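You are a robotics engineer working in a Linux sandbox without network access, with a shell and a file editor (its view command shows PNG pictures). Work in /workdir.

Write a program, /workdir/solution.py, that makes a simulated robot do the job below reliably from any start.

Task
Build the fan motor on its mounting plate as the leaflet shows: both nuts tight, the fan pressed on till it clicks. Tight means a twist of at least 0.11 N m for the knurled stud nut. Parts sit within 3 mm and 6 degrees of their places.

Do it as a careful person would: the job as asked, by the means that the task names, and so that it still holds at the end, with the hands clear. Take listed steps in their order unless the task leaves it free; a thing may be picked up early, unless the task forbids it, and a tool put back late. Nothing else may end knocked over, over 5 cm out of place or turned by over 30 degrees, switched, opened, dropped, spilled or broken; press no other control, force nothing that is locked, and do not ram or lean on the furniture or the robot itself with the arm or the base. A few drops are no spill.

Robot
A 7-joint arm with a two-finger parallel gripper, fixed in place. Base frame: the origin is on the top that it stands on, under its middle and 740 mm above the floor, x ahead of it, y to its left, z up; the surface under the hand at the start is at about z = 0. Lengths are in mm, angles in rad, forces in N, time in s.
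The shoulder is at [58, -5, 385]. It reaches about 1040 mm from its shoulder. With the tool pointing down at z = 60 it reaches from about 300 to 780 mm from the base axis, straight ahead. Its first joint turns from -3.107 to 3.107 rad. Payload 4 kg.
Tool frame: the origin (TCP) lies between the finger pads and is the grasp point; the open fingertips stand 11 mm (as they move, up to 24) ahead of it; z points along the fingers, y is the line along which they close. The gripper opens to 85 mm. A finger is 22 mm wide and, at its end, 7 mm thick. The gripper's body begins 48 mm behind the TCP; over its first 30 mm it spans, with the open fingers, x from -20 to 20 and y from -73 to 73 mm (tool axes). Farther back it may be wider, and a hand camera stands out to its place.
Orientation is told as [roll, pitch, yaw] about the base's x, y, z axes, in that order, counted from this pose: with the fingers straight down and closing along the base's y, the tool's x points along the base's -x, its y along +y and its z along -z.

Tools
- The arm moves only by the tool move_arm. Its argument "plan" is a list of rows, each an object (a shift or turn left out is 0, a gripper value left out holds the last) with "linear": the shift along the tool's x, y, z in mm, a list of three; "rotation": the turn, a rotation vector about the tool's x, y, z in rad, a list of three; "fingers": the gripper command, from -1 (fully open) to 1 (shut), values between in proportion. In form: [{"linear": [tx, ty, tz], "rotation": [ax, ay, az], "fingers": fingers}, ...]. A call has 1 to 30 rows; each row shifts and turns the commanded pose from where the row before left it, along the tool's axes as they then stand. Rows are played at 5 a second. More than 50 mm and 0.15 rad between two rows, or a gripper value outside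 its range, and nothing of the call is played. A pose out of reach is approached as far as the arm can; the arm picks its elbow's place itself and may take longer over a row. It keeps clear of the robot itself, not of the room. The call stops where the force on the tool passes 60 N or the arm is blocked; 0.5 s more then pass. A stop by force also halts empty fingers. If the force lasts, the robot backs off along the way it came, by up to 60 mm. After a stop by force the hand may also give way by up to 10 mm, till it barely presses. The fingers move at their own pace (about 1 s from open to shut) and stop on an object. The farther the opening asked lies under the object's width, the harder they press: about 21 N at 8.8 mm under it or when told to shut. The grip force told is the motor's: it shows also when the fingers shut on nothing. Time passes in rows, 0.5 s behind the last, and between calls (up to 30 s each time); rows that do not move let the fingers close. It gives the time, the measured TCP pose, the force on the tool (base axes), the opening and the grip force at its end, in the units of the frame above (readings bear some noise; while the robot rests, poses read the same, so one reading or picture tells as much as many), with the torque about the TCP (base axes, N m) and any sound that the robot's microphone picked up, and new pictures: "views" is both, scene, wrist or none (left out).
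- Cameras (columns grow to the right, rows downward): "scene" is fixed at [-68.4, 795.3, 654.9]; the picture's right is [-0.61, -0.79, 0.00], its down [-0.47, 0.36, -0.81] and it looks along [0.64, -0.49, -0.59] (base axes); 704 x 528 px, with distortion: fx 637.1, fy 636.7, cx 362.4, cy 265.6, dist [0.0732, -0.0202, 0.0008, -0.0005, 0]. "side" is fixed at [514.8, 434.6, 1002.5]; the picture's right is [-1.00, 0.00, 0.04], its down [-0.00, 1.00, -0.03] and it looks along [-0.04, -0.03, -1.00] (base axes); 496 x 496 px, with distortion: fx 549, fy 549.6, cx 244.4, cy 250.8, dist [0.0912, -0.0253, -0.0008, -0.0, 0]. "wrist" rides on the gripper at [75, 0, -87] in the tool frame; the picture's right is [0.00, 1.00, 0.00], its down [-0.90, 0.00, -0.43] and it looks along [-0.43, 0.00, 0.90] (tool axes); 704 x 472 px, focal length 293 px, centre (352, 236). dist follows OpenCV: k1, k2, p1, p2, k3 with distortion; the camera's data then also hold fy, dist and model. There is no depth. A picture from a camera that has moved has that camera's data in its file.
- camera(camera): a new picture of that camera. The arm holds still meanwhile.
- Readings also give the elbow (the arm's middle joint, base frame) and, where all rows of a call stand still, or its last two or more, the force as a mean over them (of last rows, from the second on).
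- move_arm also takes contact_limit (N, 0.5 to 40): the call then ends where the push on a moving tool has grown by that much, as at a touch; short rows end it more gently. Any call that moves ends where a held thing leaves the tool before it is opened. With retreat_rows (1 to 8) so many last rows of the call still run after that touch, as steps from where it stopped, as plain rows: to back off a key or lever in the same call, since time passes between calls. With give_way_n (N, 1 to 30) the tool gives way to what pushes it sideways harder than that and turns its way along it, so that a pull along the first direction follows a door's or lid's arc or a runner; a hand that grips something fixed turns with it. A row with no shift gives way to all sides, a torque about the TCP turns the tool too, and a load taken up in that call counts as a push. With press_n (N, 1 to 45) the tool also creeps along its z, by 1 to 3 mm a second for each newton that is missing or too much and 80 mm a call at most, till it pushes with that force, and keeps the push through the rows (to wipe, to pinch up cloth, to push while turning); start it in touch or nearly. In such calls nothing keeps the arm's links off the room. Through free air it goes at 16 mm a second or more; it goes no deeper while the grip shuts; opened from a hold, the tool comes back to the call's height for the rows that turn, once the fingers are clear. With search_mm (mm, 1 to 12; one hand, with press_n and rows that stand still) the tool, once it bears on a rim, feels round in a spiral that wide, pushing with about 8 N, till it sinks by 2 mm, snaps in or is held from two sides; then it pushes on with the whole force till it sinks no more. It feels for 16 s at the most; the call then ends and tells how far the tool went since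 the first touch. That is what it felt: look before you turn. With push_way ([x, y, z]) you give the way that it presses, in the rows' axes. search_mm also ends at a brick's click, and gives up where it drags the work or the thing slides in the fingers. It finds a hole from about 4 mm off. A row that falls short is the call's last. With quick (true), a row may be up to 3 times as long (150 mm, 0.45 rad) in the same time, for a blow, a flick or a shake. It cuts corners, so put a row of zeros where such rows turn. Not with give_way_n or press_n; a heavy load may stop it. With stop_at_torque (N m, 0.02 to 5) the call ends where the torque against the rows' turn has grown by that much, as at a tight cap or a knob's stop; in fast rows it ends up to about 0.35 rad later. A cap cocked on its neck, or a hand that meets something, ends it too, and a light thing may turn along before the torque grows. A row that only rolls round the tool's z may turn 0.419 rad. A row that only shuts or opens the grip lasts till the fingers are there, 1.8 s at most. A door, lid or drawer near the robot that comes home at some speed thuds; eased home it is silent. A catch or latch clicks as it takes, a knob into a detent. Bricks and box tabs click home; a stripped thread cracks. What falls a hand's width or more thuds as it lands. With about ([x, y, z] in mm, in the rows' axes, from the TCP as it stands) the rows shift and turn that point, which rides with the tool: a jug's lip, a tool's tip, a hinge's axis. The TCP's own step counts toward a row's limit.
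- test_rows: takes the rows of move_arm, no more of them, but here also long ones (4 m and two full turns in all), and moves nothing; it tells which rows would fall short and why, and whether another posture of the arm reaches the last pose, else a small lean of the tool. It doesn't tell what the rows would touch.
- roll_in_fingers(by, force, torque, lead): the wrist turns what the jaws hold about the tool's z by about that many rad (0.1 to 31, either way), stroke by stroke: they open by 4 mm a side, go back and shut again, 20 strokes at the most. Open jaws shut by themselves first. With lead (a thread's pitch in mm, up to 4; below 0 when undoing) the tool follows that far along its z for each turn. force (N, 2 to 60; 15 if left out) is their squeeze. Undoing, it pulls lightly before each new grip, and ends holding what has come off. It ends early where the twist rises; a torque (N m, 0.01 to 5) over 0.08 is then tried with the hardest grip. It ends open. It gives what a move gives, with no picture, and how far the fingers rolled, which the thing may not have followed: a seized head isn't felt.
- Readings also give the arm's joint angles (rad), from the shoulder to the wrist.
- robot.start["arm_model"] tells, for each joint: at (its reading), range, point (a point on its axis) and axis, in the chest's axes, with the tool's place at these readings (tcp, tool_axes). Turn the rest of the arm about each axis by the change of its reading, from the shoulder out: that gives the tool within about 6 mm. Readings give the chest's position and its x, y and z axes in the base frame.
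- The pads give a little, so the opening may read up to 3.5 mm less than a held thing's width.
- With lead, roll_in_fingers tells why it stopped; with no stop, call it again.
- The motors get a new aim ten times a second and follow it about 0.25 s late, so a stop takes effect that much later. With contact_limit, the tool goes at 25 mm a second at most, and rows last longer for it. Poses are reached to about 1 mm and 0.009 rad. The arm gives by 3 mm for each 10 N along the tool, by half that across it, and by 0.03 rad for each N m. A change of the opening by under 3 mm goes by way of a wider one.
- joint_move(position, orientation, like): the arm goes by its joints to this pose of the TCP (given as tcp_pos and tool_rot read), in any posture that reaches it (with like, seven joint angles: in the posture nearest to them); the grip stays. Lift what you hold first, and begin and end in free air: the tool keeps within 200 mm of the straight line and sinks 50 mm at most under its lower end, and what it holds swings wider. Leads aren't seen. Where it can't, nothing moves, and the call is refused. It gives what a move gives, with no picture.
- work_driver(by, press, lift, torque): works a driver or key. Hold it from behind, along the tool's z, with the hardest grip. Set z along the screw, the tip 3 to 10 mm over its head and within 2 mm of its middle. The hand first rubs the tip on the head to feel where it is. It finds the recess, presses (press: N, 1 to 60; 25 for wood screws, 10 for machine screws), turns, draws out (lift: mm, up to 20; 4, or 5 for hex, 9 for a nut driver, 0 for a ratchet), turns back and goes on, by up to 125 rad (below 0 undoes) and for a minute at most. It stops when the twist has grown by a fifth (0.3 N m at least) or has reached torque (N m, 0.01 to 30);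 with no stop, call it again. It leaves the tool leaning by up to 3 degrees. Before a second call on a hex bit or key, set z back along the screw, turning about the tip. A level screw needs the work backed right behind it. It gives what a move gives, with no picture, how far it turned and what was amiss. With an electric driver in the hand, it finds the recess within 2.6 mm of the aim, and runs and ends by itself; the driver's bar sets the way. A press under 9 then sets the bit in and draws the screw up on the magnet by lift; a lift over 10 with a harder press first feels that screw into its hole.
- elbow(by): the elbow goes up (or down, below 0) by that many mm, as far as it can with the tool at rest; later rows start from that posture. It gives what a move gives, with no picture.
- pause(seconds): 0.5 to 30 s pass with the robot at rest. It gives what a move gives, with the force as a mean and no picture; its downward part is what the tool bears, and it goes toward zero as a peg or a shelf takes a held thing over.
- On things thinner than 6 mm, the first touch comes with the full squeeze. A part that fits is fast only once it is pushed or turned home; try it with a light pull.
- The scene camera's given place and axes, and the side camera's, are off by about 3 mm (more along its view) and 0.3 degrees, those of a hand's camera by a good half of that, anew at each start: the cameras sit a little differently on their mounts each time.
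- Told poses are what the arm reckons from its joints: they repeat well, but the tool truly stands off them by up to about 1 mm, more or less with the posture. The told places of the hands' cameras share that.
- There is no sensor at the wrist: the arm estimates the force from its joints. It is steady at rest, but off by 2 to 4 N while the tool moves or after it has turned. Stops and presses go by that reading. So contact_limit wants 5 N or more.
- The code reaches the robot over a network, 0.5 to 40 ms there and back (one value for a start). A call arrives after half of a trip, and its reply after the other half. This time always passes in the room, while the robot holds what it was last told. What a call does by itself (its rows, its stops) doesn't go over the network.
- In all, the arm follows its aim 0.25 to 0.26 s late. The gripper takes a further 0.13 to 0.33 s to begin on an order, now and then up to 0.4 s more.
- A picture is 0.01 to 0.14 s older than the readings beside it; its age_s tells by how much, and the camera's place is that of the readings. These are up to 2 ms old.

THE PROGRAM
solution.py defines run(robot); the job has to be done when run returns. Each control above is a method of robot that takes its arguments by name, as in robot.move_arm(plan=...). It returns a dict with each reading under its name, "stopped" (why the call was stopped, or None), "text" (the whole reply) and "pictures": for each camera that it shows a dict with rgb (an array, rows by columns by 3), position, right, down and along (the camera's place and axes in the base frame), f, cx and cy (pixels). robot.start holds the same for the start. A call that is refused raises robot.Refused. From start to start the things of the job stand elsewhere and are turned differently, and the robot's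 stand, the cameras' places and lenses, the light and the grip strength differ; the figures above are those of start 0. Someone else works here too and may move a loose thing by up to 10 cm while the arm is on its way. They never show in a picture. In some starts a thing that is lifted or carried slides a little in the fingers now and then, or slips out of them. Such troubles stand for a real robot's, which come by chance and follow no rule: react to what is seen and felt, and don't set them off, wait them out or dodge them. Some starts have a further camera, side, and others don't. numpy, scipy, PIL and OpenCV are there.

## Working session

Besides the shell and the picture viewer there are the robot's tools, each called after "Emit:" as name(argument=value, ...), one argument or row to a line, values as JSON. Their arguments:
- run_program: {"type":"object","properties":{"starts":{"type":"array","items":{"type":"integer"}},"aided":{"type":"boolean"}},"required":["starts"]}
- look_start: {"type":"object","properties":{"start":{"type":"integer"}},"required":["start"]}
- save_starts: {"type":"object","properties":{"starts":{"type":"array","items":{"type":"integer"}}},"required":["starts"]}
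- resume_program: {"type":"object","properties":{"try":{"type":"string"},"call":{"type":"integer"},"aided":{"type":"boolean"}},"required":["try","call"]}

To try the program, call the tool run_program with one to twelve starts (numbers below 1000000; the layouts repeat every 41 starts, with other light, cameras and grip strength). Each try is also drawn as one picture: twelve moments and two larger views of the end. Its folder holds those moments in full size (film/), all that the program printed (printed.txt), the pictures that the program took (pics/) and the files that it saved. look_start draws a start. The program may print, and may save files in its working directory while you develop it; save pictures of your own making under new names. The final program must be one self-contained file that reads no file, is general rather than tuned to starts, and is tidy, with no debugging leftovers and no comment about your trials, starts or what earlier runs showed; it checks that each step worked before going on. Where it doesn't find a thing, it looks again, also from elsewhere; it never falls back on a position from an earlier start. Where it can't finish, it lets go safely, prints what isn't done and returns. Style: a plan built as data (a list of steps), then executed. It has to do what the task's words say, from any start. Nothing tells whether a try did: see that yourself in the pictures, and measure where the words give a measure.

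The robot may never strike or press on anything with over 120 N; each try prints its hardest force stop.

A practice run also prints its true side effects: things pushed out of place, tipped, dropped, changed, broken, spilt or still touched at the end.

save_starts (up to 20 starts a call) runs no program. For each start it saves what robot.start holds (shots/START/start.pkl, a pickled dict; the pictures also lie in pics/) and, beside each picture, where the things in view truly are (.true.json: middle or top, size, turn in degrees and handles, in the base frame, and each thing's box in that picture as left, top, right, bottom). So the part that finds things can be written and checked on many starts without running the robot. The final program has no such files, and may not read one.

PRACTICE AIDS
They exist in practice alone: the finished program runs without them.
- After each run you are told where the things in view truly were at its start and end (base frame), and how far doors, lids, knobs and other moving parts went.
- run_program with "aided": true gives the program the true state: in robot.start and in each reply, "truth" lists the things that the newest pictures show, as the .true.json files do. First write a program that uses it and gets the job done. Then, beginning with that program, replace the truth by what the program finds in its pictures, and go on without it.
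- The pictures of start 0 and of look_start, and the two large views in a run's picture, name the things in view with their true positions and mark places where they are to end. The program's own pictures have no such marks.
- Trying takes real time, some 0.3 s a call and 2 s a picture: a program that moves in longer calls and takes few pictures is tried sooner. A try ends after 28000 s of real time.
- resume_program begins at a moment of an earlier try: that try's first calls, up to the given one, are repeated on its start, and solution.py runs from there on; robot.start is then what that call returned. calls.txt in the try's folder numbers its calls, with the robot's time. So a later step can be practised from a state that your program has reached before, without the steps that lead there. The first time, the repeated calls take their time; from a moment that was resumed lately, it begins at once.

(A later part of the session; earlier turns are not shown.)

```bash
cd /workdir && cat src/f_job.py; cat hook.py; cat drop2.py
```

```text
# ---------------------------------------------------------------- the job

ATTEMPTS = 10
CLEAR = SHAFT_TOP + 14
STROKE = 1.56
NUT_SQUEEZE = 26
FAN_PUSH = 35


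def hold_on(part, grip, held):
    """Where a part sits in the tool's frame once the fingers have centred and squared it."""
    axis = held.rot[:, 2]
    across = unit(Y - axis * axis[1]) if is_round(part) and abs(axis[1]) < 0.7 else held.rot @ grip.rot[1]
    held = held.turned(turn(np.cross(across, Y), np.sign(across[1])) @ held.rot, grip.point)
    held = held + -held(grip.point)[1] * Y
    if part.reversible and axis[2] > 0:
        held = held.turned(held.rot @ turn(X, np.pi), part.shape.middle)
    return held


class Job:
    def __init__(self, robot):
        self.arm = Arm(robot)
        self.bench = Bench(self.arm)
        self.setbacks = Setback, robot.Refused
        self.part = self.held = self.source = None
        self.misfits = 0

    def carry_out(self, step):
        self.source, self.bench.tried, self.bench.missed = None, [], []
        for attempt in range(ATTEMPTS):
            try:
                if attempt:
                    self.withdraw()
                return getattr(self, step.action)(step)
            except self.setbacks as setback:
                print(f"Setback with {step.what}: {setback}.")
        raise Failure("every attempt went wrong")

    def withdraw(self):
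        if self.arm.loaded:
            self.arm.rise(CLEAR + norm(self.held.pos))
        else:
            self.arm.let_go()
        if self.arm.cramped:
            self.arm.unwind(self.bench.middle)

    def stand_clear(self):
        """Puts down what is still held and takes the hand away."""
        for _ in range(3):
            try:
                if self.arm.loaded:
                    self.set_down()
                self.arm.let_go()
                return self.arm.rise(260)
            except self.setbacks as setback:
                print(f"Setback in standing clear: {setback}.")

    def find(self, _):
        self.bench.survey()

    def mount(self, step):
        arm, bench = self.arm, self.bench
        if arm.loaded and self.misfits > 1:
            self.set_down()
        fell_home = self.source and not arm.loaded and bench.on_plate(arm.tool.pos) and self.is_seated(step)
        if not fell_home:
            if not arm.loaded:
                self.pick(step.part)
            if not (self.insert(step) or self.is_seated(step)):
                raise Setback("it does not sit on its place")
        bench.motor = Shape(*bench.motor.prisms, *step.part.shape.placed(Pose(step.seat)))

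    def pick(self, part):
        arm, bench = self.arm, self.bench
        if self.source:
            bench.forget(part)
        lost_at = self.source and 0.75 * self.source.pos + 0.25 * bench.plate.pos
        self.source = None
        found = next(filter(None, (bench.approach(part, pose) for pose in bench.sightings(part, lost_at))), None)
        if not found:
            raise Failure(f"no {part.name} is to be seen where the hand can take it")
        pose, (tool, grip) = found
        bench.missed.append(Grasp(tool, grip))
        arm.feel(tool, 5)
        if arm.tool.pos[2] > tool.pos[2] + 2.5:
            raise Setback("the fingers met something beside it")
        arm.grip(0)
        if abs(arm.opening - grip.width) > 2:
            raise Setback("the fingers did not close on it as they should")
        bench.missed.clear()
        self.part, self.held, self.misfits = part, hold_on(part, grip, arm.tool.inverse() @ pose), 0
        self.source, arm.loaded = arm.tool @ self.held, True
        arm.move(tool + 25 * Z, pace=5)
        self.withdraw()

    def check_hold(self, view):
        """Sees how the held part sits in the fingers, in which it may have slid."""
        pose = view.tool @ self.held
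        slack = [0.15, 1, 5, 0, 0, 0.01 * bool(self.part.period)]
        score, pose = best(fit([view], self.part.shape, pose + slide * Z, slack, heading=view.tool.yaw, reach=4)
                           for slide in np.arange(-10, 8, 2.5))
        if score > SEEN:
            self.held = view.tool.inverse() @ pose

    def placing(self, places, tops):
        """The best tool pose that has the held part at one of these poses, and how far short of it the hand stops."""
        arm, loose = self.arm, self.bench.loose_tops()
        tools = (place @ self.held.inverse() for place in places)
        options = [(tool, max(0, -headroom(tool, arm.opening, tops))) for tool in tools
                   if tool.tilt > 2.1 and reachable(tool)]
        options.sort(key=lambda option: option[1] + 3 * abs(wrist_yaw(option[0]) - self.bench.plate.yaw)
                     + 50 * (headroom(option[0], arm.opening, loose) < -option[1]))
        return next((option for option in options if arm.can_reach(option[0] + 100 * Z, option[0])), (None, np.inf))

    def set_down(self):
        """Puts the held part on a bare stretch of table, upright if it can, or else back where it was."""
        arm, part = self.arm, self.part
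        self.withdraw()
        goal = self.source @ self.held.inverse()
        lies = [np.eye(3)] * (part is not ROTOR) + [self.source.rot] * bool(self.source.tilt > 0.8)
        for lie, spot in product(lies, self.bench.free_spots()):
            rots = [turn(Z, yaw) @ lie for yaw in np.arange(24) * np.pi / 12]
            places = [Pose(spot - rot @ part.shape.middle, rot).at_height(resting(part, rot, TABLE)) for rot in rots]
            tool, short = self.placing(places, self.bench.tops())
            if short < 2.5:
                goal = tool
                break
        arm.go(goal.at_height(CLEAR + norm(self.held.pos)))
        arm.go(goal + 35 * Z)
        arm.feel(goal + -3 * Z, 3)
        arm.let_go()

    def insert(self, step):
        """Lowers the held part to its seat and lets go; tells whether it was felt to rest there."""
        arm, bench, part = self.arm, self.bench, step.part
        seats = [bench.plate @ Pose(step.seat, turn(Z, yaw)) for yaw in np.arange(0, 6.28, part.period or np.pi / 18)]
        goal, short = self.placing(seats, bench.tops())
        if step.seat[2] + short > min(step.entries) - 4:
            self.set_down()
            raise Setback("it had to be put down for a better grip")
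        seat = bench.plate.inverse() @ goal @ self.held

        def at(height):
            return bench.plate @ seat.at_height(height) @ self.held.inverse()

        top = max(*step.entries, STUD_TOP)
        arm.go(at(CLEAR))
        view = arm.look(at(top + 14))
        self.check_hold(view)
        if not bench.track_plate(view, [(part.shape, view.tool @ self.held)]):
            bench.find_plate()
            raise Setback("the plate had to be found again")
        arm.clicked = False
        for height in (top + 9, top + 6):
            arm.go(at(height))
        for entry in step.entries:
            arm.feel(at(entry + 3), 4)
            arm.move(at(entry - 4), pace=1)
            if arm.tool.pos[2] > at(entry - 1.7).pos[2]:
                arm.move(at(entry + 0.5), pace=5)
                arm.search()
                seat = seat + (bench.plate.inverse()((arm.tool @ self.held).pos) - seat.pos)
                if seat.pos[2] > entry - 3:
                    self.misfits += 1
                    raise Setback("it does not go onto its place")
                break
        if arm.aim.pos[2] > at(step.seat[2] + short + 4).pos[2]:
            arm.feel(at(step.seat[2] + short + 4), 4)
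        arm.feel(at(step.seat[2] + (short if short > 3 else -4.5)), 1)
        felt = abs(arm.tool.pos[2] - at(step.seat[2]).pos[2]) < 2
        arm.let_go()
        return felt

    def is_seated(self, step):
        """Whether a picture shows the part on its seat."""
        bench, part = self.bench, step.part
        self.arm.rise()
        view = self.arm.look(above(bench.plate(step.seat) - 20 * X), OPEN)
        if not bench.track_plate(view, [(part.shape, bench.plate @ Pose(step.seat))]):
            bench.find_plate()
        seats = [bench.plate @ Pose(step.seat, turn(Z, yaw)) for yaw in np.arange(0, 1.26 if part is FAN else 0.1, 0.1)]
        score, pose = best(fit([view], part.shape, seat, [1, 1, 1, 0, 0, 0.05 * bool(part.period)],
                               [(bench.motor, bench.plate)]) for seat in seats)
        return score > 0.53 and norm(pose.pos - seats[0].pos) < (8 if part is FAN else 4)

    def tighten(self, step):
        """Turns a nut till it has sunk no more for two turns, and ends with a slow turn of the slipping fingers."""
        arm, bench, width = self.arm, self.bench, NUT.grip.width

        def astride(nut, side):
            return hand(nut.pos + (3 + fingertip(width)) * Z, bench.plate.yaw - np.pi + side * STROKE / 2)

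        nut = Pose(step.seat) + 4 * Z
        if not bench.track_plate(arm.look(astride(bench.plate @ nut, -1).at_height(TRAVEL), width + 6)):
            bench.find_plate()
            raise Setback("the plate had to be found again")
        nut, heights, pinch = bench.plate @ nut, [], 8
        if arm.feel(astride(nut, -1), 5):
            raise Setback("the fingers met something beside it")
        while len(heights) < 14:
            views = [arm.look(astride(nut, side)) for side in (-1, 1)]
            score, nut = best(fit(views, NUT.shape, nut + lift * Z, [2, 2, 2, 0, 0, 0], [(PLATE.shape, bench.plate)])
                              for lift in (1, -0.5, -2, -3.5))
            if score < 0.35:
                raise Setback("it is not to be seen on its stud")
            heights.append(nut.pos[2] - bench.plate(step.seat)[2])
            home = len(heights) > 2 and heights[-3] - heights[-1] < 0.6 and heights[-1] < 2
            for stroke in range(4):
                if stroke:
                    arm.roll(-STROKE)
                arm.grip(width - pinch)
                pinch = min(pinch * np.sqrt(NUT_SQUEEZE / max(arm.reply["finger_force"], 10)), width)
                arm.roll(STROKE, rows=28 if home else 4)
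                arm.grip(width + 6)
            if home:
                return arm.rise()
        raise Failure("the nut does not come tight")

    def press(self, step):
        """Pushes on the fan's hub with shut fingers, unless it has clicked home under the hand that brought it."""
        arm = self.arm
        if not arm.clicked and self.is_seated(step):
            home = hand(self.bench.plate(step.seat) + (FAN.shape.size[2] + fingertip(0)) * Z)
            arm.rise(home.pos[2] + 25)
            arm.go(home + 25 * Z, 0)
            arm.feel(home, 3)
            arm.move(home + -15 * Z, pace=1, contact_limit=FAN_PUSH)
            arm.go(home + 25 * Z)
        if not arm.clicked:
            raise Setback("it has not clicked")


def run(robot):
    job, left = Job(robot), list(PLAN)
    try:
        while left:
            job.carry_out(left[0])
            left.pop(0)
        print("The motor is built: both nuts are tight and the fan has clicked on.")
    except Failure as failure:
        print(f"Stopped, as {failure}. Not done: {', '.join(f'{step.action} {step.what}' for step in left)}.")
    job.stand_clear()

# ======== DEV HOOKS
import pickle as _pk, traceback as _tb
np.set_printoptions(precision=1, suppress=True, linewidth=200)
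_SUM=[]; _LOG=[]; _TXT=[]; _S=dict(tag='survey',truth=None,line='')
def _p(*a): _TXT.append(' '.join(str(x) for x in a))
def _q(s): _S['line']+=' '+s
class _R:
    def __init__(s,r): s._r=r; s.start=r.start; s.Refused=r.Refused; s.n=0
    def __getattr__(s,k):
        f=getattr(s._r,k)
        def g(**kw):
            r=f(**kw); s.n+=1
            if k=='camera':
                _S['truth']=r.get('truth'); a=_S['job'].arm; p=dict(r['pictures'][kw['camera']]); p.update(name=f"{_S['tag']}#{len(_LOG)}",tcp=a.tool.pos,R=a.tool.rot,truth=r.get('truth'),w=a.opening,e=a.mount_error,plate=_S['job'].bench.plate and vars(_S['job'].bench.plate),held=_S['job'].held and vars(_S['job'].held)); _LOG.append(p); _p(s.n,'pic',p['name'])
            elif 'tcp_pos' in r:
                ex=[x for x in r['text'].split('\n') if not x.startswith(('clock','tcp_pos','tool_rot','ft_force','torque','grip_width','finger_force','joint','elbow','chest','mean'))]
                _p(s.n,r['clock'],len(kw.get('plan',())),{k:v for k,v in kw.items() if k!='plan'} or '',r['tcp_pos'],r['tool_rot'],'e',np.array(r['tcp_pos'])+_S['job'].arm.bias[:3]-_S['job'].arm.aim.pos,'F',r['ft_force'],r['torque'],'w',r['grip_width'],r['finger_force'],'el',int(r['elbow'][2]),np.array(r['joint angles'])[[2,4,5,6]],ex or '')
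            return r
        return g
def _true(part,pose):
    n=part.name.split()[-1]; T=[t for t in _S['truth'] or [] if n in t['name'] and 'board' not in t['name']]
    if not T: return ''
    c=pose(part.shape.middle); t=min(T,key=lambda t:norm(c-t['centre'])); d=c-t['centre']
    return '(%.1f %.1f %.1f)'%tuple(d)
def _wrap(cls,name,after=None,before=None):
    f=getattr(cls,name)
    def g(self,*a,**k):
        if before: before(self,*a)
        r=f(self,*a,**k)
        if after: after(self,r,*a)
        return r
    setattr(cls,name,g)
_fit,_best=fit,best
def fit(*a,**k):
    m=_fit(*a,**k); _S['m']=m
    _S['sh']=a[1]; return m
def best(ms):
    _S['m']=m=_best(ms)
    if _S['tag'].endswith('tighten') and _S['sh'] is NUT.shape:
        T=[t['yaw'] for t in _S['truth'] or [] if 'nut' in t['name'] and norm(np.subtract(t['centre'],m.pose.pos))<15]
        _p('NUT',round(m.score,2),np.round(m.pose.pos,2).tolist(),T); _q('%.2f/%d'%(m.pose.pos[2],m.score*100)+''.join('/%d'%t for t in T))
    return m
_wrap(Bench,'settle',lambda j,r,*a:_S.update(m=r))
_wrap(Bench,'note',lambda j,r,v,part,g,*a:_p('NOTE',part.name,[(round(float(m.score),2),m.pose.pos,round(np.degrees(m.pose.tilt))) for q,m in j.sighted if q is part]))
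_wrap(Arm,'search',lambda j,r:_q('SEARCH'))
_wrap(Job,'set_down',before=lambda j:_q('DOWN'))
_wrap(Job,'placing',lambda j,r,*a:r[1] and _q('short%.1f'%r[1]))
_wrap(Job,'__init__',lambda j,r,*a:_S.update(job=j))
def _start(j,step):
    _SUM.append(_S['line']); _S['tag']=f"{[s is step for s in PLAN[1:]].index(True)}{step.part.name.split()[-1]}_{step.action}"; _S['line']=f"{j.arm.reply['clock']:.0f} {_S['tag'].replace('_mount','')}"; _p('=====',_S['tag'])
for _n in ('mount','tighten','press'): _wrap(Job,_n,before=_start)
_wrap(Bench,'calibrate',lambda j,r,*a:_q(f"cal {_S['m'].score:.2f} {j.arm.mount_error[:3]} {_S['m'].pose.pos} bias {j.arm.bias[:3]} {j.arm.bias[3:]*1000}"))
_wrap(Bench,'approach',lambda j,r,part,*a:_q(f"A{_S['m'].score:.2f}"+(_true(part,_S['m'].pose)+('T%d'%np.degrees(r[0].tilt) if r[0].tilt>.01 else '') if r else 'X')))
_wrap(Job,'check_hold',lambda j,r,v:_q(f"H{_S['m'].score:.2f}"+_true(j.part,_S['m'].pose)+'s%.1f'%(j.held.pos[2]-_S['h'].pos[2])),lambda j,v:_S.update(h=j.held))
_wrap(Bench,'track_plate',lambda j,r,*v:_q(f"P{_S['m'].score:.2f}"+_true(PLATE,_S['m'].pose).rsplit(' ',1)[0]))
_wrap(Job,'insert',lambda j,r,step:_q(f"F{int(bool(r))} "))
_wrap(Job,'is_seated',lambda j,r,step:_q(f"S{_S['m'].score:.2f} {_S['m'].pose.pos[2]-step.seat[2]:.1f}"))
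_run=run
def run(robot):
    try: _run(_R(robot))
    except Failure as e: print('FAIL',e)
    except Exception: print(_tb.format_exc()[-500:])
    finally:
        _SUM.append(_S['line']); open('sum.txt','w').write('\n'.join(_SUM)+'\n'); _pk.dump(_LOG,open('log.pkl','wb')); open('trace.txt','w').write('\n'.join(_TXT))

_D=dict(left=None,done=set(),rng=None)
_DROP=dict(bracket=.45,spacer=.3,frame=.5,coil=.5,rotor=.7,nut=.7,fan=1)
_play=Arm.play
def _dplay(self,rows,**o):
    job=_S['job']
    if _D['rng'] is None: _D['rng']=np.random.default_rng([int(abs(x)*10) for x in self.robot.start['tcp_pos']]+[_SEED])
    rng=_D['rng']
    if self.loaded and _S['tag'] not in _D['done']:
        _D['done'].add(_S['tag'])
        if rng.random()<_DROP[job.part.name.split()[-1]]: _D['left']=rng.uniform(60,340)
    if not self.loaded: _D['left']=None
    if self.loaded and _D['left'] is not None and not o:
        d=np.cumsum([norm(r.get('linear',[0,0,0])) for r in rows])
        if d[-1]<_D['left']: _D['left']-=d[-1]
        else:
            k=int(np.searchsorted(d,_D['left'])); _D['left']=None; self.loaded=False
            rows=[dict(r) for r in rows[:k+2]]; rows[max(k-3,0)].update(fingers(self.opening+8))
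            _play(self,rows); self.aim=self.tool; _q('DROP%s'%self.tool.pos.astype(int))
            raise Setback('dropped')
    return _play(self,rows,**o)
Arm.play=_dplay
Job.tighten=lambda s,step:None
_print=print
def print(*a):
    s=' '.join(map(str,a)); _q('<<'+s.split(':')[-1][:60]+'>>' if s.startswith('Setback') else s[:90])
    if not s.startswith('Setback'): _print(s[:130] if 'Error' not in s else s)
_SEED=2
```

```bash
cd /workdir && sed -i 's/NUT.grip.width/NUT.upright[0].width/' src/f_job.py && grep -n "\.grip\b" src/*.py | grep -v "arm.grip\|self.grip\|grasp.grip"; ./mk.sh hook.py; cat dsum.py; cat dev.py; cat t29.py
```

```text
1288 solution.py
import sys,glob,re
for d in sorted(glob.glob(f'runs/{sys.argv[1]}*')):
    L=open(d+'/sum.txt').read().split('\n')
    bad={l.split()[1] for l in L if '<<' in l or 'Stopped' in l}
    print('==',d[5:],'SEARCH',sum('SEARCH' in l for l in L))
    last=None
    for l in L:
        if len(l.split())>1 and l.split()[1] in bad:
            l=re.sub(r' P(0\.[6-9]\d)\([^ ]* [^ ]*','',l); l=re.sub(r'(A0.\d\d|H0.\d\d)\((-?[01]\.\d) (-?[01]\.\d) (-?[01]\.\d)\)',r'\1',l); l=re.sub('Stopped.*','STOP',l); l=l.replace('<< dropped.>>','').replace('The motor is built: both nuts are tight and the fan has clicked on.','')
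            k=l.split(' ',1)[1]
            if k!=last: print('  ',l[:230])
            last=k
import os; os.environ['OPENBLAS_NUM_THREADS']='1'
import pickle,glob,time,sys
for f in sorted(glob.glob('/workdir/src/[a-z]_*.py')): exec(compile(open(f).read(),f,'exec'))
from mont import mont
PLAN=PLAN[1:]
np.set_printoptions(precision=2,suppress=True,linewidth=200)
def load(d): return {p['name']:p for p in pickle.load(open(d+'/log.pkl','rb'))[::-1]}
RUNS=sorted(glob.glob('/workdir/runs/014_*'))+[f'/workdir/runs/013_start{s}' for s in (1,3,8,12)]
CAL=pickle.load(open('/workdir/cal.pkl','rb'))
def truth(p,n): return [t for t in p['truth'] if n in t['name'] and ('board' in n or 'board' not in t['name'])]
PN=dict(bracket=BRACKET,spacer=SPACER,frame=FRAME,coil=COIL,rotor=ROTOR,nut=NUT,fan=FAN,plate=PLATE)
def tpose(t,n):
    R=turn(Z,np.radians(t['yaw']+180)); return Pose(np.array([*t['centre'][:2],t['foot_top_z'][0]])+R@{'fan':[2,0,0],'frame':[0,-15.9,0],'plate':[0,-16,0]}.get(n,[0,0,0]),R)
def V(p,e=None):
    e=p['e'] if e is None else e
    v=View(p,p['w'],e[:6],p.get('cast',1)); v.rgb=p['rgb']; return v
def draw(v,items,k=1,box=None):
    im=cv2.resize(np.ascontiguousarray(v.rgb[:,:,::-1]),None,fx=k,fy=k,interpolation=cv2.INTER_CUBIC)
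    for it in items:
        for u in v.edges(*it)[1]: cv2.circle(im,tuple(np.int32(((u+.5)*k-.5)*8)),6,(0,0,255),-1,cv2.LINE_AA,3)
    if box is not None:
        c=np.clip(v.project(box[0]),box[1],v.size-box[1]).astype(int); im=im[(c[1]-box[1])*k:(c[1]+box[1])*k,(c[0]-box[1])*k:(c[0]+box[1])*k]
    return im

class FakeArm:
    def can_reach(s,*a): return True
def loadrun(d):
    L=pickle.load(open(d+'/log.pkl','rb')); palm=np.mean(L[0]['rgb'][-25:,320:384],axis=(0,1))
    for p in L: p['cast']=np.clip(palm/palm[1],.87,1.12)
    b=Bench(FakeArm()); o=V(L[0]); b.middle=np.array([440,320,0]); b.boards=o.boards(); b.surroundings=o.surroundings(); b.plate=Pose(**next(p['plate'] for p in L if p['plate']))
    b.first_views=[V(p) for p in L if p['name'].startswith('survey')][-2:]
    return L,b
_MOT={}
def motor_at(k):
    if k not in _MOT: _MOT[k]=Shape(*PLATE.shape.prisms,*[q for s in PLAN[:k] if s.action=='mount' for q in s.part.shape.placed(Pose(s.seat))])
    return _MOT[k]
def stepno(p):
    m=re.match(r'\d+',p['name']); return int(m[0]) if m and '_' in p['name'] else 0
from dev import *
from multiprocessing import Pool
def f(a):
    d,num=a; L,b=loadrun('runs/'+d); p=L[num]; k=stepno(p); part=PLAN[k].part; b.motor=motor_at(k); b.plate=Pose(**p['plate']); v=V(p); n=part.name.split()[-1]
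    t0=time.time(); b.note([v],part,[part.upright[0],*part.fallen[:1]],.35); out=[]; t1=time.time()-t0
    S=[m for q,m in b.sighted]; b.sighted=[]
    for m in S[:4]:
        e=min((m.pose(part.shape.middle)-t['centre'] for t in truth(p,n)),key=norm,default=np.ones(3)*999)
        g=norm(e)<15 and b.choose_grasp(part,m.pose,v)
        out.append('%.2f T%d %s %s'%(m.score,np.degrees(m.pose.tilt),e.astype(int),g and (g.grip.width,round(wrist_yaw(g.tool),1).item(),round(np.pi-g.tool.tilt,2).item())))
    return d,p['name'],round(t1),out
if __name__=='__main__':
    for r in Pool(2).map(f,[(f'{sys.argv[1]}_start'+a.split(':')[0],int(a.split(':')[1])) for a in sys.argv[2:]]): print(*r)
```

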